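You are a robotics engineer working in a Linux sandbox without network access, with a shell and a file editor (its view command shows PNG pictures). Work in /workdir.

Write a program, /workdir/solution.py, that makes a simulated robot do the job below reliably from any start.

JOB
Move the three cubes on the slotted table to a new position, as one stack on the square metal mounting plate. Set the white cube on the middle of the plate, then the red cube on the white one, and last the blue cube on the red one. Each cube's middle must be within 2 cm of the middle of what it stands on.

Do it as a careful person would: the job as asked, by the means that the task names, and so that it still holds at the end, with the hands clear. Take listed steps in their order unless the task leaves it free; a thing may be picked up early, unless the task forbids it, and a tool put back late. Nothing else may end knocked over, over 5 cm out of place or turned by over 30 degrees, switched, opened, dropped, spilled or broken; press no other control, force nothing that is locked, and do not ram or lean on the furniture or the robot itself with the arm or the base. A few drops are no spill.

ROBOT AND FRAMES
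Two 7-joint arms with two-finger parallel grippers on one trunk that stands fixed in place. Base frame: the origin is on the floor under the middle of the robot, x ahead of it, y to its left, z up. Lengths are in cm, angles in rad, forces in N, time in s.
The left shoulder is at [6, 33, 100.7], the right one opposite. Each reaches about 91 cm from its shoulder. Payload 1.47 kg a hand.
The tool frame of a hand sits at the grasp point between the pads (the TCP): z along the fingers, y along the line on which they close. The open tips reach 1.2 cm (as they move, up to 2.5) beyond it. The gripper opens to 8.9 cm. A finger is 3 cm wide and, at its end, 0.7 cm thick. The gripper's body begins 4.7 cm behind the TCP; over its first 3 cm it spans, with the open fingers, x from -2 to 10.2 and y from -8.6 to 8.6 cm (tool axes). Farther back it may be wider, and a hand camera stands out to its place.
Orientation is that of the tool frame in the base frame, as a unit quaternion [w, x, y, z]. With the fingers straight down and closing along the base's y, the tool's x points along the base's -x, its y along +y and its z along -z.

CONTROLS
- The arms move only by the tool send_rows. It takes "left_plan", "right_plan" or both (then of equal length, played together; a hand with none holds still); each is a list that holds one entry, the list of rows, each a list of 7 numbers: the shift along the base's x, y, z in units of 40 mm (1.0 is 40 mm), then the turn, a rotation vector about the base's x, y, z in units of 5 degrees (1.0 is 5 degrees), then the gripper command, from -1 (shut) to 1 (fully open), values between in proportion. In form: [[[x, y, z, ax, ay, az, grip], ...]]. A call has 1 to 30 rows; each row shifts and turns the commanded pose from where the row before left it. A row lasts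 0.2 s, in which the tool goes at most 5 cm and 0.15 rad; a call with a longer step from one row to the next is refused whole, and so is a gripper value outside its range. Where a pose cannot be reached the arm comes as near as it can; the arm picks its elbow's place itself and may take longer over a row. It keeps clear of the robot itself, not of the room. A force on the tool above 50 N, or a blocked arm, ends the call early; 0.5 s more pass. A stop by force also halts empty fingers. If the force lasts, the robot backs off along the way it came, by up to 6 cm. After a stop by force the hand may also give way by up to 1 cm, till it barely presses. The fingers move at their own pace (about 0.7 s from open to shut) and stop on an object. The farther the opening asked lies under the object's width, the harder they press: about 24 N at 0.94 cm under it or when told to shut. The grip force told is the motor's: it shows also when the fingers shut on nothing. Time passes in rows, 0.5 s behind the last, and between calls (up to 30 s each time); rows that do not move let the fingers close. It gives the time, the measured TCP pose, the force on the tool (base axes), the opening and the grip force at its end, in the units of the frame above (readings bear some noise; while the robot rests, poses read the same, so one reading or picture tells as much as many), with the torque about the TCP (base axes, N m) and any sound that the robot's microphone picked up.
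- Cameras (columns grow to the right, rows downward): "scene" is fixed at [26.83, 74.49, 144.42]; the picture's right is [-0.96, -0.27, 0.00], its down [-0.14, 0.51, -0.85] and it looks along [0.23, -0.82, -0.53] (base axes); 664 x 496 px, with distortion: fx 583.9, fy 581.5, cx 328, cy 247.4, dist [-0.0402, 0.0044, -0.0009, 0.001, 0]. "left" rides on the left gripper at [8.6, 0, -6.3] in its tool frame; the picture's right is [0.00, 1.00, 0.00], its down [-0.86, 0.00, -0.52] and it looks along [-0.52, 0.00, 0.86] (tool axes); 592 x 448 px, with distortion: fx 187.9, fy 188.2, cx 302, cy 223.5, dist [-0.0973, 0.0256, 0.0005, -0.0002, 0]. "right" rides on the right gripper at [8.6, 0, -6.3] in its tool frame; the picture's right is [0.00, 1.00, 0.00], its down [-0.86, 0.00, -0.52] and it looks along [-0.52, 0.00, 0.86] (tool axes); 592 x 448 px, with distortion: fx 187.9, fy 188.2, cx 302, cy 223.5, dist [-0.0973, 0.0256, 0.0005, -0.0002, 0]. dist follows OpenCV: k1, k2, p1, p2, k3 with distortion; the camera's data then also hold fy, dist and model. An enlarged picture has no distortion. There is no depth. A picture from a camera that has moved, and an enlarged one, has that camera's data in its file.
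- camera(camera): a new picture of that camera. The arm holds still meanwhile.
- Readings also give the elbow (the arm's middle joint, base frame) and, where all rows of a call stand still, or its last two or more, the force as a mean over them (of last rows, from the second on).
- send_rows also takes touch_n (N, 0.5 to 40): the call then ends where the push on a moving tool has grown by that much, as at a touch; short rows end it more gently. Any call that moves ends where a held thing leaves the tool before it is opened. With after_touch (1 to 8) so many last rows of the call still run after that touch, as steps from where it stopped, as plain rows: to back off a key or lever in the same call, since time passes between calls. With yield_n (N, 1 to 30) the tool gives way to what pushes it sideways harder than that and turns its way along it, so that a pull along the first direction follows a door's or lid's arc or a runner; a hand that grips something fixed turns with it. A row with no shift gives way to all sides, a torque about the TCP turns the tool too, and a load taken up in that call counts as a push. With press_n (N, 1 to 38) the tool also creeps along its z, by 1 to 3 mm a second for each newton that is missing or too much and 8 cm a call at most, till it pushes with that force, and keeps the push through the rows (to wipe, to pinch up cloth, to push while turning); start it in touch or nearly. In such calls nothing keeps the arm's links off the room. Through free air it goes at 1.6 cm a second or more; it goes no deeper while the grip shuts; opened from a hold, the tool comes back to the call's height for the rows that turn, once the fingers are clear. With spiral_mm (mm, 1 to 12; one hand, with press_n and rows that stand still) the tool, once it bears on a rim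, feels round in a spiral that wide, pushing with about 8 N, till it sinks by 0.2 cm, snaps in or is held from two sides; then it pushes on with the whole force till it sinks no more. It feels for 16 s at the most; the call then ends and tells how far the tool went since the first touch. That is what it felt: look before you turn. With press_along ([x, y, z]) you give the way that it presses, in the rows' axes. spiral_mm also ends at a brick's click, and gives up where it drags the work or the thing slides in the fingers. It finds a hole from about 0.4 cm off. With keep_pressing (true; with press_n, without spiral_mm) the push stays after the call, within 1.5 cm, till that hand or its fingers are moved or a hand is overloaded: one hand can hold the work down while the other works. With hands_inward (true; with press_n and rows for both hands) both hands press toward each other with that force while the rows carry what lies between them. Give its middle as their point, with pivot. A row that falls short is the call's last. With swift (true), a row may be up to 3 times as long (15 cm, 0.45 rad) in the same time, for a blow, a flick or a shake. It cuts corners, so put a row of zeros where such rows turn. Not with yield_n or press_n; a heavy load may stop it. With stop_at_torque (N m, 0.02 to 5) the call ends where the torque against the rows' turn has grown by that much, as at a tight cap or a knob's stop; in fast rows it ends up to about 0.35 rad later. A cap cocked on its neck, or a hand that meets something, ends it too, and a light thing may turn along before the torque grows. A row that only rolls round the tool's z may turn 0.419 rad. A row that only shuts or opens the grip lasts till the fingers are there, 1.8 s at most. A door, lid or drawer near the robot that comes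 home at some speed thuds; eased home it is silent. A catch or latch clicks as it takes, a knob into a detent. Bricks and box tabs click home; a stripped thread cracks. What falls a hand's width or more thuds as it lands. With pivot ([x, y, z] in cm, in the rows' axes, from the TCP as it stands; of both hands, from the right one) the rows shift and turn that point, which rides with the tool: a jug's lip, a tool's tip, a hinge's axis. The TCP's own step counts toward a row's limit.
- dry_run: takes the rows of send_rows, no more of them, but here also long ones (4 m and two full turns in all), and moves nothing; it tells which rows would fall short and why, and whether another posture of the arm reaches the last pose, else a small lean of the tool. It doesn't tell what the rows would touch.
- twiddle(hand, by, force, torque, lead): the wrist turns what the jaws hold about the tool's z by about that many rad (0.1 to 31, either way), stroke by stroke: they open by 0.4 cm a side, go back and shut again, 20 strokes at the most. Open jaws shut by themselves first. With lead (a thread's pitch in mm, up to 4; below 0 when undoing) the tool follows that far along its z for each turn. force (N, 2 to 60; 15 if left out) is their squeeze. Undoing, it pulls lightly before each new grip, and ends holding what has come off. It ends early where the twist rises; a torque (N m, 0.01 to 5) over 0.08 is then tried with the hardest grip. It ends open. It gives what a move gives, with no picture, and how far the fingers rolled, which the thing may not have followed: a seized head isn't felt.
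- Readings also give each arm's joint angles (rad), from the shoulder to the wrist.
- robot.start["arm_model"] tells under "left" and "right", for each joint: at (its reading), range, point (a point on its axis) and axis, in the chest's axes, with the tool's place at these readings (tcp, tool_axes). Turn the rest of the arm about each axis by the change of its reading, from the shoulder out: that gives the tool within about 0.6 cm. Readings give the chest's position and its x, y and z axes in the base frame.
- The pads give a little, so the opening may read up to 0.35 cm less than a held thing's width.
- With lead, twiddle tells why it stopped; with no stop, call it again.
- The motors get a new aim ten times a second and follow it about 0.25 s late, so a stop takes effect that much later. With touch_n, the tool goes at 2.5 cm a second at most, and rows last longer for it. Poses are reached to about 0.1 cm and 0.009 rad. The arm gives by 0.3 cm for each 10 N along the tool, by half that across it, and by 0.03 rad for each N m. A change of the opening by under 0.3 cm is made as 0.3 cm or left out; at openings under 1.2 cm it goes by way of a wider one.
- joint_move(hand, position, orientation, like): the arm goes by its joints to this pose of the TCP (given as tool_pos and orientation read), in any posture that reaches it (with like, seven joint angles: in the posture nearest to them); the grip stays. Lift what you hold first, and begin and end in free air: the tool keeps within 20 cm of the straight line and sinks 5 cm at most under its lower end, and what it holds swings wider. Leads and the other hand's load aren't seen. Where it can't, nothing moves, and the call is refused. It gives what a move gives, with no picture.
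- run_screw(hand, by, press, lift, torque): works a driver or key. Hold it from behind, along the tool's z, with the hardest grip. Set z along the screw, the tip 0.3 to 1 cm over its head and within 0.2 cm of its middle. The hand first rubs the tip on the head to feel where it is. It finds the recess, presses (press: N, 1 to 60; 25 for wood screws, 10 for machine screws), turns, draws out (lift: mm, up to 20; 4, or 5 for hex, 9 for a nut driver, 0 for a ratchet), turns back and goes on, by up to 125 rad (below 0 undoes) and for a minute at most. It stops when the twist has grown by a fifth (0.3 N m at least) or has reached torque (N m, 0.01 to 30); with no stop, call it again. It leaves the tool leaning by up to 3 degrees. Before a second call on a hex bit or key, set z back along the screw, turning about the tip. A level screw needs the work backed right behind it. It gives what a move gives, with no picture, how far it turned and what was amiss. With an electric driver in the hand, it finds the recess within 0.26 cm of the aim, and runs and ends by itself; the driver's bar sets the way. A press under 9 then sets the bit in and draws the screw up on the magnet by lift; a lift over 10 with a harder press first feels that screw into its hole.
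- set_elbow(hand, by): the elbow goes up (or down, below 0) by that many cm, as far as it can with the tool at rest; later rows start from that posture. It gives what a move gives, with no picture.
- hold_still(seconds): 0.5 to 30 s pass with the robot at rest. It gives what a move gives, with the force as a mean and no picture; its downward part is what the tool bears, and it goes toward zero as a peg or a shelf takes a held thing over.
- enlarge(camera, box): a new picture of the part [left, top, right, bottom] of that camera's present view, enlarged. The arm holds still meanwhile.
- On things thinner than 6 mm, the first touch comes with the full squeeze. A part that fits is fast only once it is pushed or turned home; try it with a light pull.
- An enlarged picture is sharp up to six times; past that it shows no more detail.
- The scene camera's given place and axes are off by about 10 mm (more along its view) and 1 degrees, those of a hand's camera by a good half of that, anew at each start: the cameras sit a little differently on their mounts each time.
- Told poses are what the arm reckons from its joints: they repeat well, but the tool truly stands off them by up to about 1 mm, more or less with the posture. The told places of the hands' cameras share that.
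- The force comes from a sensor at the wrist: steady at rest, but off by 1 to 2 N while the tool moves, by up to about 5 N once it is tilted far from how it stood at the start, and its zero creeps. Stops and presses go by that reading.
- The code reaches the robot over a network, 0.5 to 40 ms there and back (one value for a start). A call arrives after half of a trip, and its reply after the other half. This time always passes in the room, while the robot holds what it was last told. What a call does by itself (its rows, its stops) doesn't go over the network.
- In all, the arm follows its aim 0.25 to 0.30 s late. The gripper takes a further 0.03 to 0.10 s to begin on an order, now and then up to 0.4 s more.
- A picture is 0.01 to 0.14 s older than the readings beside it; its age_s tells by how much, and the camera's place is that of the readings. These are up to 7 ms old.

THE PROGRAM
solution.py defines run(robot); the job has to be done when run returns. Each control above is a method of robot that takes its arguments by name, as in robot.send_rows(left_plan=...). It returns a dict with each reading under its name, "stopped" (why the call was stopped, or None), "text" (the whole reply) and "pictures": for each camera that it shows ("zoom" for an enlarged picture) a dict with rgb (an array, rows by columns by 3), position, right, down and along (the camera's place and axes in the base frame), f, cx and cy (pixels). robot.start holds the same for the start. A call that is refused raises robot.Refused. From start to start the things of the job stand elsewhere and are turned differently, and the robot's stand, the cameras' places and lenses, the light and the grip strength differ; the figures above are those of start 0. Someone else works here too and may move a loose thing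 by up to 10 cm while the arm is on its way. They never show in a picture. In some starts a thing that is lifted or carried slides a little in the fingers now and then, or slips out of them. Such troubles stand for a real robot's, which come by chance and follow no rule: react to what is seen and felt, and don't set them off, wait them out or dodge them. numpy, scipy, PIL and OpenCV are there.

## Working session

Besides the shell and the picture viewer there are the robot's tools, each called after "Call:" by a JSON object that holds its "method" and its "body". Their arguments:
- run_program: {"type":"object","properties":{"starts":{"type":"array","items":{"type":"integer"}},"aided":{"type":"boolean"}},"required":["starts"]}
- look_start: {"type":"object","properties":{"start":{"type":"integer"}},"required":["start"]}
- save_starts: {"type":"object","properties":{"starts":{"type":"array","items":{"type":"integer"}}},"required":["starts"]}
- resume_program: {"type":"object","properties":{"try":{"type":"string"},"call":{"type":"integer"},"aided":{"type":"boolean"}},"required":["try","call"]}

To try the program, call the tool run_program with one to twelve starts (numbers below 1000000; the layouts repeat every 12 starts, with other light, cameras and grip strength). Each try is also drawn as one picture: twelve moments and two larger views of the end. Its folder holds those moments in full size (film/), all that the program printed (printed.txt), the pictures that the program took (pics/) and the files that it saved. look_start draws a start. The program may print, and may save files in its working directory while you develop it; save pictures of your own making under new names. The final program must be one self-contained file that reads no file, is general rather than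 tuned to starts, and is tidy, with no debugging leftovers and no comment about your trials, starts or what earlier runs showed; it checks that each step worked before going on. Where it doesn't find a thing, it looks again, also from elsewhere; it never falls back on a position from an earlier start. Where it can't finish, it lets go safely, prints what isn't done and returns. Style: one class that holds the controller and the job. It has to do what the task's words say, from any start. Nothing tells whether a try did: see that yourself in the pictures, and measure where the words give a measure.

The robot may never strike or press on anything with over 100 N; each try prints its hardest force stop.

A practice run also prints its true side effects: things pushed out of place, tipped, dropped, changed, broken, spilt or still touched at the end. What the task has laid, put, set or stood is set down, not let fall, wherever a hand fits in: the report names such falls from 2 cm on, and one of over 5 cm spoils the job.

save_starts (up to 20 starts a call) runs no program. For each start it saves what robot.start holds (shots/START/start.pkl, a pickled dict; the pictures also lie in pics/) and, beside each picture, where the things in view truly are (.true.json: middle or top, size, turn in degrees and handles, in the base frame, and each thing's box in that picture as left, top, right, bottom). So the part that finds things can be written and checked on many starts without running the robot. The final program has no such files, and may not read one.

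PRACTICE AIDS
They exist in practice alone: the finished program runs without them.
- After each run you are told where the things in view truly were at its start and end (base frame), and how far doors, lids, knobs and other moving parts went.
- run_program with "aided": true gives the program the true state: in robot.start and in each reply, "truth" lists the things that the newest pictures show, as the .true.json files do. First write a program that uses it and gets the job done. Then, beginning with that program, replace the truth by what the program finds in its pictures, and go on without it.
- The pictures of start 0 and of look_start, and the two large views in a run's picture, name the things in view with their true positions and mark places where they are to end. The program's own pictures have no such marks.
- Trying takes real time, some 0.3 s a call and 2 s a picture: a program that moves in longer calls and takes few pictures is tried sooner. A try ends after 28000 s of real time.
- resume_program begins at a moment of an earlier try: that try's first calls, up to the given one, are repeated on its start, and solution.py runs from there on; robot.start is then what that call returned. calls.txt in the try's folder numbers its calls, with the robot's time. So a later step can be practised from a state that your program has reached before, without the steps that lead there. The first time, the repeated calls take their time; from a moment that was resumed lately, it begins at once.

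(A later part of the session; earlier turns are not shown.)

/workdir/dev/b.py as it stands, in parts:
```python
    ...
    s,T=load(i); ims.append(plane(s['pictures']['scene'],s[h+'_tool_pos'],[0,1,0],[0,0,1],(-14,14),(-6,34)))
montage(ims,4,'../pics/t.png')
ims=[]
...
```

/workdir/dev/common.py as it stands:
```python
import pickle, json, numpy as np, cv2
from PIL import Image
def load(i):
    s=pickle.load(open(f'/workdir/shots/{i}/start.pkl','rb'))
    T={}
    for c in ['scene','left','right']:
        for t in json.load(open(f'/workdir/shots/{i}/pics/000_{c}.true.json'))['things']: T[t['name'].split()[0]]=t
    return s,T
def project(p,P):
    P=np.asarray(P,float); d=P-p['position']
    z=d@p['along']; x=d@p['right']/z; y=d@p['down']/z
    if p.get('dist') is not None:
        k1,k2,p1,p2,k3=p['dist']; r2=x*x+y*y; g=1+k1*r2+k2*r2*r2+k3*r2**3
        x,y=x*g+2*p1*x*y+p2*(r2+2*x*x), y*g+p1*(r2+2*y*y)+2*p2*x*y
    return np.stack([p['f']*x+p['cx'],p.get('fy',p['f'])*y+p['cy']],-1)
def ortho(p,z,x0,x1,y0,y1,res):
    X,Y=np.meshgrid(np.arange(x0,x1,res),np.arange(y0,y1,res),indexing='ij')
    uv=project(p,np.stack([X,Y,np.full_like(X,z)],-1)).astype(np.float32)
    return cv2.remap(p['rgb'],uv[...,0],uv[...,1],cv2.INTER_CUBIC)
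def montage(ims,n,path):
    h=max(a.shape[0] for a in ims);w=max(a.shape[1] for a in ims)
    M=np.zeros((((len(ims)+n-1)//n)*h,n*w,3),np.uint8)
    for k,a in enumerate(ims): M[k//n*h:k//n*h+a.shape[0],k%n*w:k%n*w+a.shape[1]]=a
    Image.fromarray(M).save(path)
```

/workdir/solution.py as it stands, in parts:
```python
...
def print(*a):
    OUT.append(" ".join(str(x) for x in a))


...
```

View /workdir/pics/t.png

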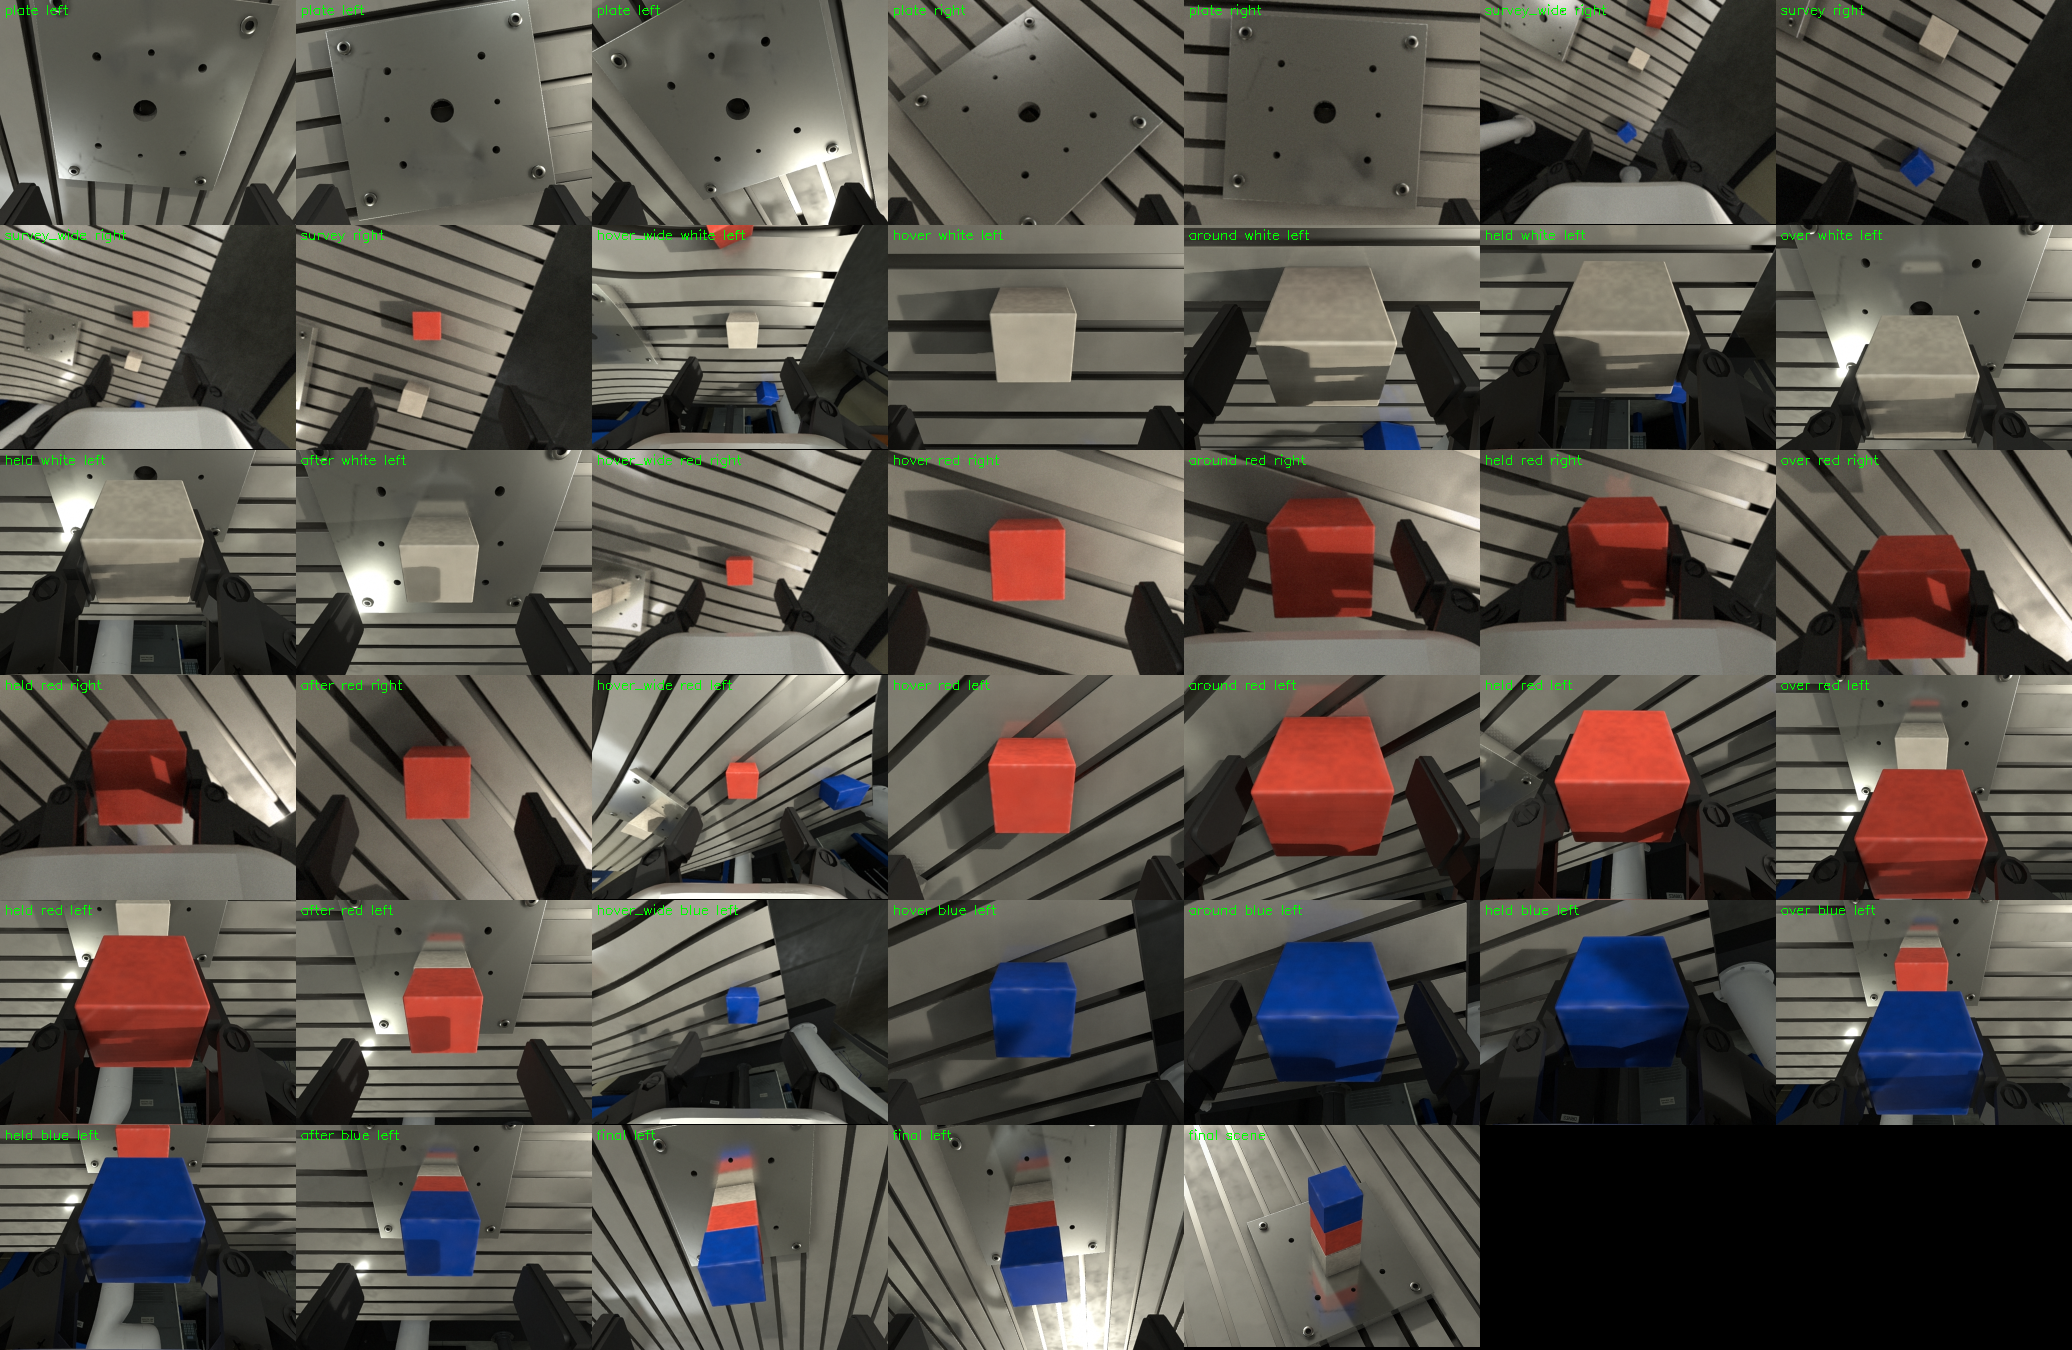

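```bash
cd /workdir/dev; cat > vis.py <<'EOF'
import itertools, glob, pickle
import cv2, numpy as np
from scipy.optimize import least_squares
from scipy.spatial.transform import Rotation
UP=np.array([0,0,1.])
def frame(position=(0, 0, 0), turn=np.eye(3)):
    pose = np.eye(4)
    pose[:3, :3], pose[:3, 3] = turn, position
    return pose
def about(axis, degrees):
    return Rotation.from_euler(axis, degrees, degrees=True).as_matrix()
def placed(pose, points):
    return np.asarray(points) @ pose[:3, :3].T + pose[:3, 3]
def nudge(v):
    return frame(v[:3], Rotation.from_rotvec(v[3:], degrees=True).as_matrix())
def wrapped(degrees, period=360.0):
    return (degrees + period / 2) % period - period / 2
def project(view, points):
    local = (points - view["pose"][:3, 3]) @ view["pose"][:3, :3]
    return view["f"] * local[..., :2] / np.maximum(local[..., 2:], 0.5) + view["centre"]
def mkview(p, fix=np.eye(4)):
    rgb=p['rgb']
    if p.get('dist') is not None:
        K=np.array([[p['f'],0,p['cx']],[0,p['fy'],p['cy']],[0,0,1]]); N=K.copy(); N[1,1]=p['f']
        rgb=cv2.undistort(rgb,K,np.array(p['dist'],float),None,N)
    R=Rotation.from_matrix(np.c_[p['right'],p['down'],p['along']]).as_matrix()
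    return dict(rgb=rgb,pose=frame(p['position'],R)@fix,f=p['f'],centre=np.array([p['cx'],p['cy']]))
def truth(e):
    T={}
    for t in e['truth']:
        n=t['name'].split()[0]
        T[n]=frame(t['top']) if n=='mounting' else frame(t['centre'],about('z',wrapped(t['yaw'],90)))
    return T
def runs(): return sorted(glob.glob('/workdir/runs/00[345]_*/log.pkl'))

BORE, HOLE, HALF = 1.2, 0.38, 4.55
HOLES = np.array([[0, 0, 0]] + [[x * HALF, y * HALF, 0] for x in (-1, 1) for y in (-1, 1)])

def top_down(view, plane, half, step):
    ticks = np.arange(-half, half + step / 2, step)
    x, y = np.meshgrid(ticks, ticks)
    pixels = project(view, placed(plane, np.dstack([x, y, 0 * x]))).astype(np.float32)
    grey = view["rgb"].mean(axis=2, dtype=np.float32)
    return cv2.remap(grey, pixels, None, cv2.INTER_LINEAR), ticks

def spots(grey, radius):
    smooth = cv2.GaussianBlur(grey, (0, 0), radius / 3)
    reach = int(round(1.5 * radius + 1.5))
    ring = cv2.circle(np.zeros((2 * reach + 1,) * 2, np.uint8), (reach, reach), reach, 1)
    return 1 - (smooth + 3) / (cv2.erode(smooth, ring) + 3)

def find_plate(view, centre, half, heights, step=0.2):
    best = (0.0, None)
    for height in heights:
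        grey, ticks = top_down(view, frame([*centre, height]), half, step)
        bore = spots(grey, BORE / step)
        holes = cv2.dilate(spots(grey, HOLE / step), np.ones((3, 3)))
        peaks = np.argwhere((bore > 0.2) & (bore == cv2.dilate(bore, np.ones((9, 9)))))
        if not len(peaks): continue
        yaws = np.arange(-45, 45, 2.5)
        pattern = np.einsum("kij,hj->khi", about("z", yaws[:, None]), HOLES[1:])[..., 1::-1] / step
        at = np.clip(np.rint(peaks[:, None, None] + pattern).astype(int), 0, len(ticks) - 1)
        scores = np.sqrt(np.clip(holes[at[..., 0], at[..., 1]], 0, 0.6)).mean(axis=2) * np.sqrt(np.minimum(bore[tuple(peaks.T)], .6))[:, None]
        peak, yaw = np.unravel_index(scores.argmax(), scores.shape)
        if scores[peak, yaw] > best[0]:
            best = (scores[peak, yaw], frame([*(centre + ticks[peaks[peak, ::-1]]), height], about("z", yaws[yaw])))
    return best

def hole_rays(view, plate, step=0.04):
    found = []
    for hole in HOLES:
        radius = HOLE if hole.any() else BORE
        plane = plate @ frame(hole)
        grey, ticks = top_down(view, plane, 2 * radius + 1.0, step)
        response = spots(grey, radius / step)
        row, column = np.unravel_index(response.argmax(), grey.shape)
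        if response[row, column] < 0.15: continue
        smooth = cv2.GaussianBlur(grey, (0, 0), 1.0)
        x, y = np.meshgrid(ticks - ticks[column], ticks - ticks[row])
        far = np.hypot(x, y) / radius
        rim = (far > 1.5) & (far < 1.9)
        basis = np.dstack([x, y, np.ones_like(x)])
        ground = basis @ np.linalg.lstsq(basis[rim], smooth[rim], rcond=None)[0]
        depth = 1 - smooth / ground
        weight = np.clip((depth / depth[far < 1].max() - 0.15) / 0.25, 0, 1) * (far < 1.5)
        point = placed(plane, [ticks[column] + np.average(x, weights=weight), ticks[row] + np.average(y, weights=weight), 0])
        found.append((hole, project(view, point), np.sqrt(weight.sum()*step*step/np.pi)))
    return found

def calibrate(sightings, plate, known, scale=1.0):
    def unpack(v):
        return plate @ nudge([*v[:3], 0, 0, v[3]]), nudge(v[4:10])
    def misfit(v):
        pose, fix = unpack(v)
        out = [v[:4] / (0.05 if known else 10), v[4:10] / 0.55, v[10:] / 0.07]
        for (view, holes, pixels), wobble in zip(sightings, v[10:].reshape(-1, 3)):
            seen = project({**view, "pose": view["pose"] @ fix}, placed(pose, holes*scale) + wobble)
            out.append((seen - pixels).ravel() / 0.5)
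        return np.concatenate(out)
    r = least_squares(misfit, np.zeros(10 + 3 * len(sightings)), loss="soft_l1")
    return (*unpack(r.x), r)
EOF
cat > t_plate.py <<'EOF'
from vis import *
import time
np.set_printoptions(precision=2,suppress=True,linewidth=200)
FIX={}
for f in runs():
    L=pickle.load(open(f,'rb')); T=truth(L[0]); P=T['mounting']
    s=''
    for e in L[:3]:
        t=time.time(); sc,p=find_plate(mkview(e['pic']),np.array([60,0]),55,np.arange(70,100,2.5))
        s+=f" {e['cam']} {sc:.2f} {None if p is None else p[:3,3]-P[:3,3]}"
    print(f.split('/')[-2],s,f'{time.time()-t:.1f}s')
    plate=None
    for hand in ('left','right'):
        S=[]
        for e in L:
            if e['tag']=='plate' and e['cam']==hand:
                v=mkview(e['pic']); sc,p=find_plate(v,P[:2,3],14,np.arange(82,92,1.5),0.1)
                h=hole_rays(v,p); S.append((v,np.array([a[0] for a in h]),np.array([a[1] for a in h])))
        plate,fix,r=calibrate(S,plate if plate is not None else p,plate is not None)
        FIX[f,hand]=fix; FIX[f,'plate']=plate
        print('     ',hand,round(sc,2),[len(s[1]) for s in S],plate[:3,3]-P[:3,3],r.x[4:10],round(r.cost,1),np.array([a[2] for a in h]))
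pickle.dump(FIX,open('fix.pkl','wb'))
EOF
python3 t_plate.py
```

```text
003_start0  scene 0.60 [-0.1  0.6 -1.5] left 0.50 [-0.3 -0.8  1. ] right 0.33 [-0.7 -1.6  1. ] 0.5s
      left 0.6 [5, 5, 5] [-0.06 -0.03 -0.07] [ 0.31 -0.61  1.3  -0.16  0.15 -0.06] 6.0 [1.15 0.39 0.39 0.39 0.39]
      right 0.6 [5, 5] [-0.05 -0.03 -0.07] [ 0.04 -0.33  0.5  -0.32 -0.08 -0.18] 2.2 [1.17 0.39 0.39 0.4  0.39]
003_start6  scene 0.60 [ 0.3 -1.1 -1.5] left 0.39 [-1.7 -0.7  1. ] right 0.19 [-1.1 -1.3  1. ] 0.4s
      left 0.6 [5, 5, 5] [-0.01 -0.02 -0.07] [-0.22  0.22  0.3  -0.15  0.2   0.07] 3.5 [1.16 0.39 0.39 0.39 0.39]
      right 0.6 [5, 5] [-0.   -0.02 -0.07] [-0.3   0.21  1.39 -0.01  0.41  0.15] 3.1 [1.21 0.41 0.4  0.41 0.41]
004_start1  scene 0.59 [ 0.5 -1.5  1. ] left 0.25 [-1.1 -1.1  1. ] right 0.37 [-0.7 -1.3  1. ] 0.3s
      left 0.58 [5, 5, 5] [ 0.   -0.12 -0.04] [0.37 0.13 1.12 0.05 0.11 0.03] 2.3 [1.11 0.36 0.37 0.37 0.37]
      right 0.6 [5, 5] [ 0.01 -0.13 -0.04] [ 0.08 -0.28  0.72  0.13 -0.07  0.02] 1.4 [1.19 0.4  0.4  0.4  0.39]
004_start10  scene 0.59 [1.1 1.3 1. ] left 0.45 [-1.7 -0.7  1. ] right 0.31 [-0.9 -2.1  1. ] 0.5s
      left 0.6 [5, 5, 5] [ 0.06  0.01 -0.08] [-0.22  0.38  1.45 -0.36  0.38  0.08] 9.3 [1.12 0.37 0.38 0.37 0.37]
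      right 0.6 [5, 5] [ 0.07  0.01 -0.09] [ 0.05 -0.26  0.56 -0.23  0.13  0.49] 4.9 [1.17 0.39 0.39 0.39 0.39]
004_start11  scene 0.59 [ 1.7 -0.9 -1.5] left 0.49 [-0.9  0.1  1. ] right 0.40 [-1.3 -1.9  1. ] 0.5s
      left 0.6 [5, 5, 5] [-0.06 -0.05 -0.11] [-0.57  0.08  0.34  0.37 -0.08  0.08] 3.8 [1.17 0.39 0.39 0.39 0.39]
      right 0.6 [5, 5] [-0.05 -0.03 -0.1 ] [-0.23  0.26  0.73 -0.07  0.15 -0.33] 2.5 [1.18 0.4  0.39 0.4  0.39]
004_start12  scene 0.27 [ 3.3 -3.1  3.5] left 0.29 [-0.5 -0.1  1. ] right 0.09 [ 53.1 -31.1   3.5] 0.5s
      left 0.6 [5, 5, 5] [-0.    0.02  0.04] [-0.16  0.04  1.93  0.05  0.1   0.02] 6.7 [1.17 0.38 0.39 0.38 0.39]
      right 0.6 [5, 5] [-0.    0.03  0.05] [ 0.28  0.07  1.11 -0.42 -0.11  0.22] 3.2 [1.2  0.4  0.4  0.4  0.39]
004_start14  scene 0.60 [ 1.3  2.1 -1.5] left 0.37 [-1.9  0.3  1. ] right 0.05 [  5.1 -48.9  11. ] 0.5s
      left 0.56 [5, 5, 5] [0.12 0.1  0.02] [-0.45  0.05 -0.16 -0.1   0.    0.08] 5.1 [1.15 0.38 0.38 0.39 0.39]
      right 0.6 [5, 5] [0.11 0.09 0.02] [-0.58 -0.23 -0.11 -0.27  0.13 -0.09] 2.5 [1.2  0.41 0.4  0.41 0.4 ]
004_start2  scene 0.59 [ 0.5 -0.9  3.5] left 0.40 [-1.5 -0.3  1. ] right 0.22 [ 0.3  0.3 -1.5] 0.5s
      left 0.58 [5, 5, 5] [-0.1   0.02 -0.26] [ 0.16  0.41  1.34  0.33 -0.14 -0.08] 5.7 [1.11 0.37 0.37 0.37 0.37]
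      right 0.6 [5, 5] [-0.09  0.02 -0.26] [-0.22  0.05  1.34 -0.34  0.61  0.12] 3.5 [1.2  0.4  0.4  0.4  0.41]
004_start3  scene 0.60 [-0.9 -0.8  1. ] left 0.38 [-1.5 -0.8  1. ] right 0.20 [-0.5 -0.8 -1.5] 0.4s
      left 0.6 [5, 5, 5] [ 0.02 -0.01 -0.09] [ 0.19  0.21  1.42 -0.34 -0.1  -0.03] 7.4 [1.13 0.37 0.38 0.38 0.38]
      right 0.6 [5, 5] [ 0.02 -0.   -0.09] [ 0.4   0.14  0.17 -0.44  0.28  0.87] 3.7 [1.15 0.39 0.38 0.39 0.38]
004_start4  scene 0.60 [0.3 0.5 1. ] left 0.55 [-1.5 -0.3  1. ] right 0.26 [-0.5 -1.7  1. ] 0.4s
      left 0.37 [5, 5, 5] [-0.01  0.01 -0.15] [-0.28  0.16  1.1  -0.13  0.15 -0.01] 3.5 [1.11 0.37 0.38 0.38 0.37]
      right 0.6 [5, 5] [-0.02  0.01 -0.15] [-0.14 -0.25 -0.11  0.25 -0.31 -0.42] 1.6 [1.15 0.38 0.38 0.38 0.38]
004_start5  scene 0.60 [0.9 0.5 1. ] left 0.31 [-1.5 -1.3  1. ] right 0.26 [-1.1 -1.7  1. ] 0.5s
      left 0.6 [5, 5, 5] [-0.04 -0.06 -0.02] [ 0.16  0.08  0.21 -0.13  0.25  0.02] 1.0 [1.16 0.39 0.39 0.39 0.39]
      right 0.6 [5, 5] [-0.05 -0.07 -0.03] [-0.09 -0.37  0.01  0.27 -0.29  0.09] 1.2 [1.21 0.41 0.4  0.41 0.4 ]
004_start7  scene 0.52 [ 1.3 -1.1  1. ] left 0.54 [-0.3 -0.5 -1.5] right 0.35 [-1.5 -2.3  1. ] 0.5s
      left 0.6 [5, 5, 5] [-0.08 -0.04 -0.13] [ 0.08  0.21  0.26 -0.73  0.41  0.09] 2.5 [1.15 0.39 0.39 0.39 0.39]
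      right 0.6 [5, 5] [-0.09 -0.03 -0.12] [ 0.24  0.15  0.47 -0.07  0.01 -0.2 ] 1.5 [1.17 0.39 0.39 0.39 0.39]
004_start8  scene 0.57 [ 0.1 -2.4 -1.5] left 0.30 [ 0.1  0.6 -1.5] right 0.41 [ 0.5  0.  -1.5] 0.4s
      left 0.6 [5, 5, 5] [-0.09  0.2  -0.15] [-0.62  0.06  0.74 -0.78  0.19  0.15] 7.0 [1.17 0.38 0.39 0.38 0.39]
      right 0.6 [5, 5] [-0.09  0.2  -0.14] [-0.08  0.25  0.05 -0.13  0.48  0.19] 3.4 [1.21 0.41 0.41 0.4  0.4 ]
004_start9  scene 0.60 [-0.5 -0.3  1. ] left 0.47 [-0.3 -0.5 -1.5] right 0.32 [-0.3 -0.3  1. ] 0.5s
      left 0.6 [5, 5, 5] [ 0.02 -0.01 -0.22] [-0.    0.39 -0.71 -0.29  0.5   0.19] 4.4 [1.18 0.39 0.4  0.39 0.4 ]
      right 0.58 [5, 5] [ 0.01  0.01 -0.2 ] [-0.17  0.03  1.29  0.01 -0.03 -0.16] 3.6 [1.13 0.39 0.38 0.38 0.38]
005_start101  scene 0.46 [-1.7 -2.9  1. ] left 0.11 [-28.9 -57.1  -9. ] right 0.19 [ 1.7  1.1 -1.5] 0.6s
      left 0.47 [5, 5, 5] [-0.05 -0.1  -0.14] [ 0.29  0.17  1.04 -0.3   0.1   0.07] 4.1 [1.19 0.39 0.4  0.39 0.4 ]
      right 0.6 [5, 5] [-0.06 -0.09 -0.13] [ 0.24 -0.1   0.04 -0.04  0.09 -0.59] 1.3 [1.14 0.39 0.38 0.38 0.38]
005_start1011  scene 0.60 [0.7 1.3 1. ] left 0.48 [-1.1 -0.1  1. ] right 0.39 [-1.3 -1.1  1. ] 0.5s
      left 0.47 [5, 5, 5] [-0.01  0.08 -0.04] [-0.34 -0.16  0.74 -0.07  0.25  0.2 ] 2.9 [1.2 0.4 0.4 0.4 0.4]
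      right 0.6 [5, 5] [-0.01  0.08 -0.03] [ 0.37 -0.17  1.3  -0.48 -0.21 -0.31] 2.9 [1.21 0.41 0.4  0.41 0.41]
005_start1114  scene 0.60 [ 1.1 -0.2  1. ] left 0.45 [-0.3 -0.2  1. ] right 0.37 [ 1.3  1.  -1.5] 0.5s
      left 0.54 [5, 5, 5] [-0.15  0.03 -0.04] [ 0.13 -0.2   1.31  0.19 -0.28 -0.18] 5.1 [1.14 0.38 0.38 0.38 0.38]
      right 0.6 [5, 5] [-0.16  0.04 -0.03] [-0.35  0.11  0.12  0.21  0.53  0.34] 2.1 [1.22 0.41 0.41 0.41 0.41]
005_start1212  scene 0.55 [-3.5 -2.1  3.5] left 0.55 [-0.9 -0.1  1. ] right 0.50 [-0.3  0.3  1. ] 0.5s
      left 0.57 [5, 5, 5] [-0.06  0.   -0.05] [ 0.17 -0.07  1.01  0.21 -0.41 -0.05] 4.0 [1.12 0.38 0.38 0.38 0.38]
      right 0.6 [5, 5] [-0.05  0.   -0.05] [-0.6  -0.36  1.01  0.51 -0.41  0.07] 2.9 [1.2  0.41 0.4  0.41 0.4 ]
005_start202  scene 0.36 [ 1.1 -0.6  1. ] left 0.59 [-0.7 -0.6  1. ] right 0.27 [-0.3 -0.4 -1.5] 0.4s
      left 0.6 [5, 5, 5] [0.12 0.03 0.  ] [ 0.19 -0.39  0.07 -0.22  0.2   0.11] 1.7 [1.17 0.39 0.4  0.4  0.4 ]
      right 0.6 [5, 5] [0.11 0.05 0.01] [ 0.11  0.32 -0.43 -0.29  0.31  0.23] 1.8 [1.2 0.4 0.4 0.4 0.4]
005_start303  scene 0.37 [ 0.9 -1.6  3.5] left 0.43 [-1.5 -1.4  1. ] right 0.28 [-0.7 -2.2  1. ] 0.5s
      left 0.6 [5, 5, 5] [ 0.09  0.03 -0.04] [ 0.87  0.17  0.57 -0.19 -0.2  -0.06] 2.9 [1.18 0.4  0.4  0.4  0.4 ]
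      right 0.6 [5, 5] [ 0.11  0.04 -0.04] [ 0.46  0.2  -0.02 -0.21 -0.39 -0.9 ] 2.6 [1.15 0.39 0.38 0.39 0.38]
005_start404  scene 0.32 [ 1.3 -1.7 -1.5] left 0.56 [-1.3 -0.1  1. ] right 0.37 [-0.3  0.5  1. ] 0.5s
      left 0.6 [5, 5, 5] [-0.01 -0.05 -0.06] [-0.35 -0.04  1.2  -0.35 -0.06  0.05] 7.6 [1.13 0.38 0.38 0.38 0.38]
      right 0.6 [5, 5] [-0.01 -0.05 -0.05] [-0.35  0.01  1.25  0.08 -0.44 -0.14] 5.2 [1.14 0.39 0.38 0.39 0.38]
005_start505  scene 0.38 [-3.1 -0.9 -1.5] left 0.30 [-1.3  0.1  1. ] right 0.21 [-1.3 -1.7  1. ] 0.4s
      left 0.57 [5, 5, 5] [-0.07  0.05 -0.04] [-0.47 -0.02  0.78 -0.2   0.05  0.19] 2.1 [1.18 0.39 0.39 0.39 0.39]
      right 0.6 [5, 5] [-0.06  0.03 -0.04] [-0.11 -0.02  0.56 -0.03 -0.09 -0.26] 1.1 [1.18 0.39 0.39 0.39 0.39]
005_start606  scene 0.21 [-0.7 -0.1 -1.5] left 0.39 [ 1.1 -0.3 -1.5] right 0.30 [-0.3 -0.1 -1.5] 0.5s
      left 0.6 [5, 5, 5] [ 0.04 -0.01 -0.11] [ 0.04 -0.14  0.1  -0.37  0.16  0.01] 4.8 [1.15 0.38 0.38 0.39 0.39]
      right 0.6 [5, 5] [ 0.05 -0.01 -0.11] [-0.34  0.67 -0.54 -0.12  0.15  0.7 ] 3.2 [1.19 0.41 0.4  0.41 0.4 ]
005_start707  scene 0.54 [ 1.9  1.9 -1.5] left 0.48 [-0.5 -0.5  1. ] right 0.11 [ 58.3 -46.7   3.5] 0.5s
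      left 0.38 [5, 5, 5] [ 0.11  0.06 -0.04] [ 0.28 -0.22  0.72  0.25 -0.21 -0.16] 2.3 [1.2 0.4 0.4 0.4 0.4]
      right 0.6 [5, 5] [ 0.12  0.05 -0.04] [ 0.21  0.    1.06 -0.06  0.3   0.53] 2.3 [1.19 0.4  0.4  0.39 0.39]
005_start808  scene 0.44 [-0.9 -1.  -1.5] left 0.42 [-1.5  0.6  1. ] right 0.17 [-35.7 -66.8   3.5] 0.5s
      left 0.6 [5, 5, 5] [-0.07  0.07 -0.1 ] [-0.74 -0.19  0.51 -0.63 -0.59 -0.11] 3.1 [1.17 0.39 0.39 0.39 0.39]
      right 0.6 [5, 5] [-0.06  0.07 -0.11] [-0.09 -0.9  -0.75  0.44  0.15  0.74] 3.1 [1.18 0.4  0.4  0.4  0.39]
005_start909  scene 0.38 [-1.9 -1.1  1. ] left 0.40 [-1.7 -0.1  1. ] right 0.43 [-1.7 -1.5  1. ] 0.5s
      left 0.6 [5, 5, 5] [-0.04 -0.07 -0.15] [ 0.02  0.   -0.3  -0.34 -0.02 -0.  ] 1.2 [1.12 0.37 0.38 0.38 0.38]
      right 0.6 [5, 5] [-0.05 -0.06 -0.15] [ 0.14  0.23  0.96 -0.15 -0.21  0.11] 1.9 [1.18 0.4  0.4  0.4  0.4 ]
```

```bash
cd /workdir/dev; cat > t_scale.py <<'EOF'
from vis import *
import vis
np.set_printoptions(precision=2,suppress=True,linewidth=200)
D=[]
for f in runs():
    L=pickle.load(open(f,'rb')); T=truth(L[0]); P=T['mounting']; d={}
    for hand in ('left','right'):
        S=[]
        for e in L:
            if e['tag']=='plate' and e['cam']==hand:
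                v=mkview(e['pic']); sc,p=find_plate(v,P[:2,3],14,np.arange(82,92,1.5),0.1)
                h=hole_rays(v,p); S.append((v,np.array([a[0] for a in h]),np.array([a[1] for a in h])))
        d[hand]=S
    D.append((f,P,p,d))
for sc in [(1,1),(1.02,1.02),(1.03,1.03),(1.04,1.04),(1.05,1.05),(1.06,1.06),(1.03,1.035),(1.035,1.03)]:
    C=[];E=[];X=[];FIX={}
    for f,P,p,d in D:
        s=np.array([*sc,1])
        pl,fx,r=calibrate(d['left'],p,False,s); _,fx2,r2=calibrate(d['right'],pl,True,s)
        C.append(r.cost+r2.cost); E.append(pl[:3,3]-P[:3,3]); X+= [r.x[4:10],r2.x[4:10]]
        FIX[f,'left']=fx;FIX[f,'right']=fx2;FIX[f,'plate']=pl
    print(sc,np.mean(C).round(2),np.mean(E,0),np.std(E,0),np.mean(X,0),np.std(X,0))
    if sc==(1.03,1.03): pickle.dump(FIX,open('fix.pkl','wb'))
EOF
python3 t_scale.py
```

```text
(1, 1) 6.87 [-0.01  0.01 -0.08] [0.07 0.07 0.07] [-0.04  0.    0.6  -0.12  0.04  0.04] [0.32 0.27 0.63 0.28 0.27 0.3 ]
(1.02, 1.02) 6.35 [-0.01  0.01 -0.1 ] [0.07 0.07 0.07] [-0.04  0.05  0.12 -0.13  0.04  0.04] [0.33 0.27 0.65 0.28 0.27 0.3 ]
(1.03, 1.03) 6.39 [-0.01  0.01 -0.11] [0.07 0.07 0.07] [-0.04  0.07 -0.12 -0.13  0.04  0.04] [0.33 0.28 0.66 0.28 0.27 0.3 ]
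(1.04, 1.04) 6.63 [-0.01  0.01 -0.12] [0.07 0.07 0.07] [-0.04  0.09 -0.36 -0.13  0.04  0.04] [0.34 0.28 0.68 0.28 0.27 0.3 ]
(1.05, 1.05) 7.06 [-0.01  0.   -0.13] [0.07 0.07 0.07] [-0.04  0.12 -0.6  -0.14  0.04  0.04] [0.34 0.28 0.7  0.28 0.27 0.3 ]
(1.06, 1.06) 7.67 [-0.01  0.   -0.14] [0.07 0.07 0.07] [-0.04  0.14 -0.84 -0.14  0.04  0.04] [0.34 0.29 0.73 0.28 0.27 0.29]
(1.03, 1.035) 9.28 [-0.01  0.01 -0.12] [0.07 0.07 0.07] [ 0.    0.01 -0.18 -0.28 -0.04  0.1 ] [0.34 0.28 0.67 0.32 0.29 0.29]
(1.035, 1.03) 8.65 [-0.01  0.   -0.11] [0.07 0.07 0.07] [-0.08  0.14 -0.18  0.01  0.12 -0.02] [0.34 0.29 0.67 0.27 0.31 0.3 ]
```

```bash
cd /workdir/dev; sed -i 's/BORE, HOLE, HALF = 1.2, 0.38, 4.55/BORE, HOLE, HALF = 1.2, 0.4, 4.66/' vis.py; sed -i 's/for sc in \[.*\]:/for sc in [(1,1)]:/; s/if sc==(1.03,1.03)/if True/' t_scale.py; python3 t_scale.py
cat > cub.py <<'EOF'
from vis import *
EDGE=5.0
BINS=16
CORNERS = np.array(list(itertools.product((-1, 1), repeat=3))) * (EDGE / 2 - 0.03)
NORMALS = np.r_[np.eye(3), -np.eye(3)]
SIDES = np.array([pair for pair in itertools.combinations(range(8), 2) if np.sum(CORNERS[pair[0]] != CORNERS[pair[1]]) == 1])
BORDERS = (CORNERS[SIDES].mean(axis=1) @ NORMALS.T > 1)
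ALONG = np.linspace(0.08, 0.92, 8, dtype=np.float32)
PATCH = np.array([EDGE / 2 * n + 1.5 * (a * np.roll(n, 1) + b * np.roll(n, 2)) for n in NORMALS for a, b in itertools.product((-1, 0, 1), repeat=2)])

def analyse(view):
    rgb = view["rgb"].astype(np.float32)
    tone = cv2.GaussianBlur(np.log(rgb + 15), (0, 0), 1.3)
    gx, gy = (cv2.Sobel(tone, cv2.CV_32F, *d, scale=1 / 8) for d in ((1, 0), (0, 1)))
    xx, xy, yy = (cv2.GaussianBlur((a * b).mean(axis=2), (0, 0), 0.7) for a, b in ((gx, gx), (gx, gy), (gy, gy)))
    angle = np.arctan2(2 * xy, xx - yy) / 2
    strength = np.sqrt(np.hypot(2 * xy, xx - yy))
    noise = np.percentile(strength, 35) + 1e-4
    dx, dy = (np.clip(20 * strength / noise, 0, 2e4) * f(angle) for f in (np.cos, np.sin))
    thin = cv2.Canny(dx.astype(np.int16), dy.astype(np.int16), 45, 75, L2gradient=True) > 0
    view["thin"] = thin
    view["gaps"] = np.vstack([cv2.distanceTransform(np.uint8(~(thin & (np.abs(wrapped(angle - k * np.pi / BINS, np.pi)) < 0.22))), cv2.DIST_L2, 5) for k in range(BINS)])
    r, g, b = cv2.split(cv2.GaussianBlur(rgb, (0, 0), 1.5) + 4)
    red = np.clip((r / np.maximum(g, b) - 1.5) / 0.4, 0, 1)
    blue = np.clip((b / r - 1.5) / 0.5, 0, 1) * np.clip((b / g - 1.1) / 0.2, 0, 1)
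    grey = (r + g + b) / 3
    size = int(view["f"] / 25) | 1
    slot = np.clip((1 - grey / cv2.morphologyEx(grey, cv2.MORPH_CLOSE, np.ones((size, size))) - 0.2) / 0.2, 0, 1)
    white = (1 - red) * (1 - blue) * (1 - slot) * np.clip((grey - 20) / 20, 0, 1)
    view["colour"] = dict(red=red, blue=blue, white=white)
    return view

def sample(image, pixels, outside):
    flat = pixels.reshape(len(pixels), -1, 2).astype(np.float32)
    return cv2.remap(image, flat, None, cv2.INTER_LINEAR, borderValue=outside).reshape(pixels.shape[:-1])

def open_view(view, others, point):
    free = np.ones(view["rgb"].shape[:2], np.float32)
    free[:2] = free[-2:] = free[:, :2] = free[:, -2:] = 0
    eye = view["pose"][:3, 3]
    for cube in others:
        if np.linalg.norm(cube[:3, 3] - eye) < np.linalg.norm(point - eye):
            cv2.fillConvexPoly(free, cv2.convexHull(np.int32(project(view, placed(cube, CORNERS)))), 0)
    return free

def match(view, name, poses, slack, free, detail=False):
    turns, centres = poses[:, :3, :3], poses[:, :3, 3]
    eye = np.einsum("nji,nj->ni", turns, view["pose"][:3, 3] - centres)
    distance = np.linalg.norm(eye, axis=1)
    facing = np.clip((eye @ NORMALS.T - EDGE / 2) / distance[:, None], 0, None)
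    corners, patches = (project(view, points @ turns.transpose(0, 2, 1) + centres[:, None]).astype(np.float32) for points in (CORNERS, PATCH))
    first, span = corners[:, SIDES[:, 0]], corners[:, SIDES[:, 1]] - corners[:, SIDES[:, 0]]
    pixels = first[:, :, None] + ALONG[:, None] * span[:, :, None]
    length = np.linalg.norm(span, axis=2) * np.clip(facing @ BORDERS.T / 0.1, 0, 1)
    shown = sample(free, pixels, 0)
    bins = np.rint(np.arctan2(span[..., 0], -span[..., 1]) * BINS / np.pi) % BINS
    pixels[..., 1] += (bins * len(free))[..., None]
    reach = np.maximum(slack * view["f"] / distance, 1.2)[:, None, None]
    hit = 1 / (1 + (sample(view["gaps"], pixels, 99) / reach) ** 2)
    weight = length[..., None] * shown
    total = length.sum(axis=1) * len(ALONG) + 1e-6
    share = weight.sum(axis=(1, 2)) / total
    edges = (weight * hit).sum(axis=(1, 2)) / (weight.sum(axis=(1, 2)) + 1e-6)
    area = np.repeat(facing, 9, axis=1) * sample(free, patches, 0)
    colour = (area * sample(view["colour"][name], patches, 0)).sum(axis=1) / (area.sum(axis=1) + 1e-6)
    if detail: return edges, colour, share
    return edges * colour * np.minimum(share / 0.35, 1) * (0.8 + 0.2 * share)

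def refine(view, name, pose, spread, free, rng, axes=np.eye(3), rounds=12, count=250):
    spread = np.array(spread, float)
    mean, cover = np.zeros(6), np.diag(spread ** 2)
    def poses_of(steps):
        poses = np.tile(pose, (len(steps), 1, 1))
        poses[:, :3, :3] = Rotation.from_rotvec(steps[:, 3:] @ axes.T, degrees=True).as_matrix() @ pose[:3, :3]
        poses[:, :3, 3] += steps[:, :3] @ axes.T
        return poses
    for slack in np.geomspace(max(0.5 * spread[:3].max(), 0.1), 0.06, rounds):
        steps = rng.multivariate_normal(mean, cover, count)
        best = steps[np.argsort(match(view, name, poses_of(steps), slack, free))[-count // 10:]]
        mean, cover = best.mean(axis=0), 0.7 * np.cov(best.T) + 0.3 * cover
    return poses_of(mean[None])[0]

def rest_height(xy, plate, others):
    points = np.c_[xy, np.zeros(len(xy))]
    top = np.full(len(xy), plate[2, 3] - 1.5)
    for pose, half, height in [(plate, 9.8, plate[2, 3])] + [(c, EDGE / 2, c[2, 3] + EDGE / 2) for c in others]:
        over = np.abs(((points - pose[:3, 3]) * [1, 1, 0]) @ pose[:3, :3]).max(axis=1) < half
        top[over] = np.maximum(top[over], height)
    return top + EDGE / 2

def search(view, name, centre, half, plate, others, rng, step=0.8, keep=5):
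    ticks = np.arange(-half, half + 0.01, step)
    xy = centre[:2] + np.array(list(itertools.product(ticks, ticks)))
    points = np.c_[xy, rest_height(xy, plate, others)]
    points = points[sample(view["colour"][name], project(view, points)[:, None], 0)[:, 0] > 0.3]
    if not len(points): return []
    free = open_view(view, others, np.array([*centre[:2], plate[2, 3] + 1]))
    scores = []
    yaws = np.arange(0, 90, 15)
    for yaw in yaws:
        poses = np.tile(frame(turn=about("z", yaw)), (len(points), 1, 1)); poses[:, :3, 3] = points
        scores.append(match(view, name, poses, 0.4, free))
    scores = np.array(scores)
    best, turn = scores.max(axis=0), yaws[scores.argmax(axis=0)]
    out = []
    for _ in range(keep):
        i = best.argmax()
        if best[i] < 0.25: break
        best[np.linalg.norm(points - points[i], axis=1) < 1.7] = 0
        pose = refine(view, name, frame(points[i], about("z", turn[i])), [.5, .5, .1, 0, 0, 6], free, rng, rounds=8, count=120)
        out.append((match(view, name, pose[None], 0.12, free)[0], pose))
    return sorted(out, key=lambda o: -o[0])

def err(p, t):
    from numpy.linalg import norm
    R = p[:3, :3]; k = np.abs(R[2]).argmax(); a = R[:, (k + 1) % 3]
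    return np.array([*(p[:3, 3] - t[:3, 3]), wrapped(np.degrees(np.arctan2(a[1], a[0]) - np.arctan2(t[1, 0], t[0, 0])), 90), np.degrees(np.arccos(min(1, abs(R[2, k]))))])
def draw(view, poses, thin=True):
    im = view["rgb"].copy()
    if thin: im[view["thin"]] = (255, 255, 0)
    for p, c in zip(poses, [(0, 255, 0), (255, 0, 255), (0, 255, 255)]):
        px = project(view, placed(p, CORNERS))
        for a, b in SIDES: cv2.line(im, tuple(np.int32(px[a] * 16)), tuple(np.int32(px[b] * 16)), c, 1, cv2.LINE_AA, 4)
    return im
EOF
cat > t_cub.py <<'EOF'
from cub import *
from common import montage
import time,sys
np.set_printoptions(precision=2,suppress=True,linewidth=200)
FIX=pickle.load(open('fix.pkl','rb')); rng=np.random.default_rng(0)
tag=sys.argv[1]; bad=[]; rows=[]
for f in runs():
    L=pickle.load(open(f,'rb')); plate=FIX[f,'plate']
    for e in L:
        if e['tag'].split()[0]!=tag: continue
        name=e['tag'].split()[1]; T=truth(e)
        t=time.time(); v=analyse(mkview(e['pic'],FIX[f,e['cam']]))
        others=[T[n] for n in T if n not in (name,'mounting') and T[n][2,3]<T[name][2,3]+1]
        out=search(v,name,T[name][:3,3]+rng.uniform(-3,3,3),12,plate,others,rng)
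        if not out: print(f,e['tag'],'none'); continue
        sc,p=out[0]; E=err(p,T[name])
        false=max([s for s,q in out if np.linalg.norm(err(q,T[name])[:2])>1]+[0])
        rows.append([['white','red','blue'].index(name),sc,false,*E,time.time()-t])
        if np.linalg.norm(E[:3])>.4 or abs(E[3])>2.5 or sc<.6 or false>sc-.15:
            print(f.split('/')[-2],e['tag'],round(sc,2),round(false,2),E); bad.append(draw(v,[p]))
rows=np.array(rows)
for k in range(3):
    r=rows[rows[:,0]==k]; print(k,len(r),'score min/med',r[:,1].min().round(2),np.median(r[:,1]).round(2),'false max',r[:,2].max().round(2),'mean',r[:,3:].mean(0),'std',r[:,3:].std(0))
if bad: montage(bad[:12],4,'../pics/t.png')
EOF
python3 t_cub.py hover; python3 t_cub.py hover_wide
```

```text
(1, 1) 6.35 [-0.01  0.01 -0.1 ] [0.07 0.07 0.07] [-0.04  0.06  0.02 -0.13  0.04  0.04] [0.33 0.28 0.65 0.28 0.27 0.29]
0 33 score min/med 0.93 0.96 false max 0.67 mean [ 0.03 -0.01 -0.07  0.16  0.    0.26] std [0.08 0.06 0.09 0.44 0.   0.03]
1 29 score min/med 0.93 0.96 false max 0.41 mean [ 0.04 -0.   -0.07  0.07  0.    0.21] std [0.06 0.07 0.08 0.41 0.   0.02]
2 30 score min/med 0.88 0.92 false max 0.5 mean [ 0.02  0.02 -0.14 -0.14  0.    0.21] std [0.06 0.07 0.09 0.5  0.   0.02]
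003_start6 hover_wide blue 0.69 0.27 [-0.02  0.13 -0.44 -0.84  0.  ]
004_start11 hover_wide white 0.7 0.55 [-0.   -0.08  0.06  0.31  0.  ]
004_start11 hover_wide blue 0.79 0.34 [-0.17  0.02 -0.44 -0.04  0.  ]
004_start12 hover_wide blue 0.65 0 [-0.06  0.23 -0.38 -0.73  0.  ]
004_start14 hover_wide blue 0.72 0.27 [ 0.06  0.29 -0.41  0.42  0.  ]
004_start2 hover_wide blue 0.69 0.26 [-0.03  0.25 -0.57  0.7   0.  ]
004_start4 hover_wide blue 0.7 0.25 [ 0.07  0.11 -0.39  0.03  0.  ]
004_start8 hover_wide blue 0.65 0 [ 0.08  0.18 -0.41 -0.83  0.  ]
004_start9 hover_wide blue 0.73 0 [-0.02  0.12 -0.63  0.2   0.  ]
005_start606 hover_wide blue 0.72 0.19 [-0.01  0.18 -0.48 -0.65  0.  ]
005_start707 hover_wide white 0.68 0.54 [ 0.22 -0.05  0.12 -0.42  0.  ]
005_start707 hover_wide blue 0.79 0.35 [ 0.12  0.18 -0.43  0.34  0.  ]
005_start909 hover_wide blue 0.66 0 [-0.07  0.07 -0.49 -0.22  0.  ]
0 33 score min/med 0.63 0.8 false max 0.57 mean [0.08 0.02 0.01 0.07 0.   0.3 ] std [0.08 0.07 0.1  0.57 0.   0.02]
1 29 score min/med 0.66 0.76 false max 0.48 mean [ 0.07  0.01 -0.08  0.07  0.    0.21] std [0.08 0.08 0.11 0.75 0.   0.02]
2 30 score min/med 0.65 0.71 false max 0.35 mean [ 0.02  0.09 -0.34 -0.15  0.    0.22] std [0.08 0.08 0.13 0.68 0.   0.02]
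```

```bash
cd /workdir/dev; cat > t_sur.py <<'EOF'
from cub import *
from common import montage
import time,sys
np.set_printoptions(precision=2,suppress=True,linewidth=200)
FIX=pickle.load(open('fix.pkl','rb')); rng=np.random.default_rng(0)
tag,cam=sys.argv[1:3]; bad=[]; rows=[]
for f in runs():
    L=pickle.load(open(f,'rb')); plate=FIX[f,'plate']; T=truth(L[0])
    for e in L:
        if e['tag']!=tag or e['cam']!=cam: continue
        v=analyse(mkview(e['pic'],FIX.get((f,e['cam']),np.eye(4))))
        for name in ('white','red','blue'):
            t=time.time()
            out=search(v,name,np.array([60,0,87.]),42,plate,[],rng,step=1.0,keep=8)
            tol=5 if cam=='scene' else 1.2
            tr=max([s for s,q in out if np.linalg.norm(err(q,T[name])[:2])<tol]+[0])
            false=max([s for s,q in out if np.linalg.norm(err(q,T[name])[:2])>5]+[0])
            uv=project(v,T[name][:3,3]); vis=(uv>25).all() and uv[0]<v['rgb'].shape[1]-25 and uv[1]<v['rgb'].shape[0]-25
            rows.append([['white','red','blue'].index(name),vis,tr,false,time.time()-t])
            if (vis and (tr<.6 or tr<false+.1)) or false>.6:
                print(f.split('/')[-2],name,vis,round(tr,2),round(false,2)); bad.append(draw(v,[q for s,q in out[:2]],False))
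rows=np.array(rows)
for k in range(3):
    r=rows[(rows[:,0]==k)]; q=r[r[:,1]>0]; print(k,len(q),'true',np.percentile(q[:,2],[0,10,50]),'false',np.percentile(r[:,3],[50,90,100]),r[:,4].mean().round(2))
if bad: montage(bad[:9],3,f'../pics/t_{tag}.png')
EOF
python3 t_sur.py survey right > s1.txt & python3 t_sur.py start scene; wait; cat s1.txt; python3 t_cub.py around & python3 t_cub.py after > s1.txt; wait; cat s1.txt
```

```text
003_start0 white True 0 0.46
003_start0 red True 0.39 0
003_start6 white True 0 0.48
004_start10 white True 0.58 0.32
004_start11 red True 0.44 0
004_start11 blue True 0.57 0.25
004_start12 red True 0.53 0
004_start14 white True 0.57 0.43
004_start14 blue True 0.58 0
004_start2 white True 0 0.56
004_start2 blue True 0.66 0.65
004_start3 white True 0.53 0.43
004_start3 red True 0.56 0
004_start4 white True 0.51 0.62
004_start4 blue True 0.52 0
004_start8 white True 0.58 0.33
004_start8 red True 0.55 0
004_start9 white True 0.5 0.49
004_start9 blue True 0.31 0
005_start101 red True 0.59 0
005_start101 blue True 0.6 0
005_start1011 white True 0.45 0.41
005_start1114 white True 0.49 0.42
005_start404 white True 0.57 0.42
005_start404 red True 0.6 0
005_start606 white True 0.53 0.46
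005_start606 red True 0.6 0
005_start707 white True 0.53 0.51
005_start808 red True 0.42 0
005_start808 blue True 0.59 0
005_start909 white True 0.55 0.51
0 26 true [0.   0.22 0.58] false [0.45 0.52 0.62] 0.44
1 26 true [0.39 0.49 0.64] false [0.   0.   0.22] 0.04
2 26 true [0.31 0.57 0.64] false [0.   0.27 0.65] 0.04
003_start0 red True 0 0
003_start6 red True 0 0
004_start12 red True 0 0
004_start8 white True 0 0.39
004_start9 red True 0 0
005_start1212 red True 0 0
005_start404 white True 0 0.44
005_start606 red True 0.48 0
005_start909 red True 0 0
0 38 true [0.   0.69 0.79] false [0.44 0.52 0.55] 0.26
1 35 true [0.   0.   0.75] false [0. 0. 0.] 0.02
2 34 true [0.63 0.69 0.72] false [0. 0. 0.] 0.04
0 33 score min/med 0.85 0.93 false max 0.78 mean [ 0.01  0.02 -0.11 -0.02  0.    0.25] std [0.1  0.07 0.08 0.5  0.   0.03]
1 29 score min/med 0.86 0.92 false max 0.57 mean [ 0.    0.04 -0.11 -0.04  0.    0.23] std [0.06 0.07 0.08 0.5  0.   0.03]
2 30 score min/med 0.89 0.92 false max 0.64 mean [-0.02  0.05 -0.13 -0.14  0.    0.22] std [0.06 0.07 0.08 0.5  0.   0.03]
0 33 score min/med 0.84 0.93 false max 0.65 mean [ 0.03  0.01 -0.1  -0.13  0.    0.27] std [0.07 0.08 0.1  0.42 0.   0.04]
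1 29 score min/med 0.85 0.9 false max 0.71 mean [ 0.05  0.01 -0.1  -0.3   0.    0.22] std [0.07 0.06 0.06 0.47 0.   0.03]
2 30 score min/med 0.83 0.88 false max 0.63 mean [-0.02  0.03 -0.17 -0.1   0.    0.23] std [0.07 0.07 0.07 0.43 0.   0.03]
```

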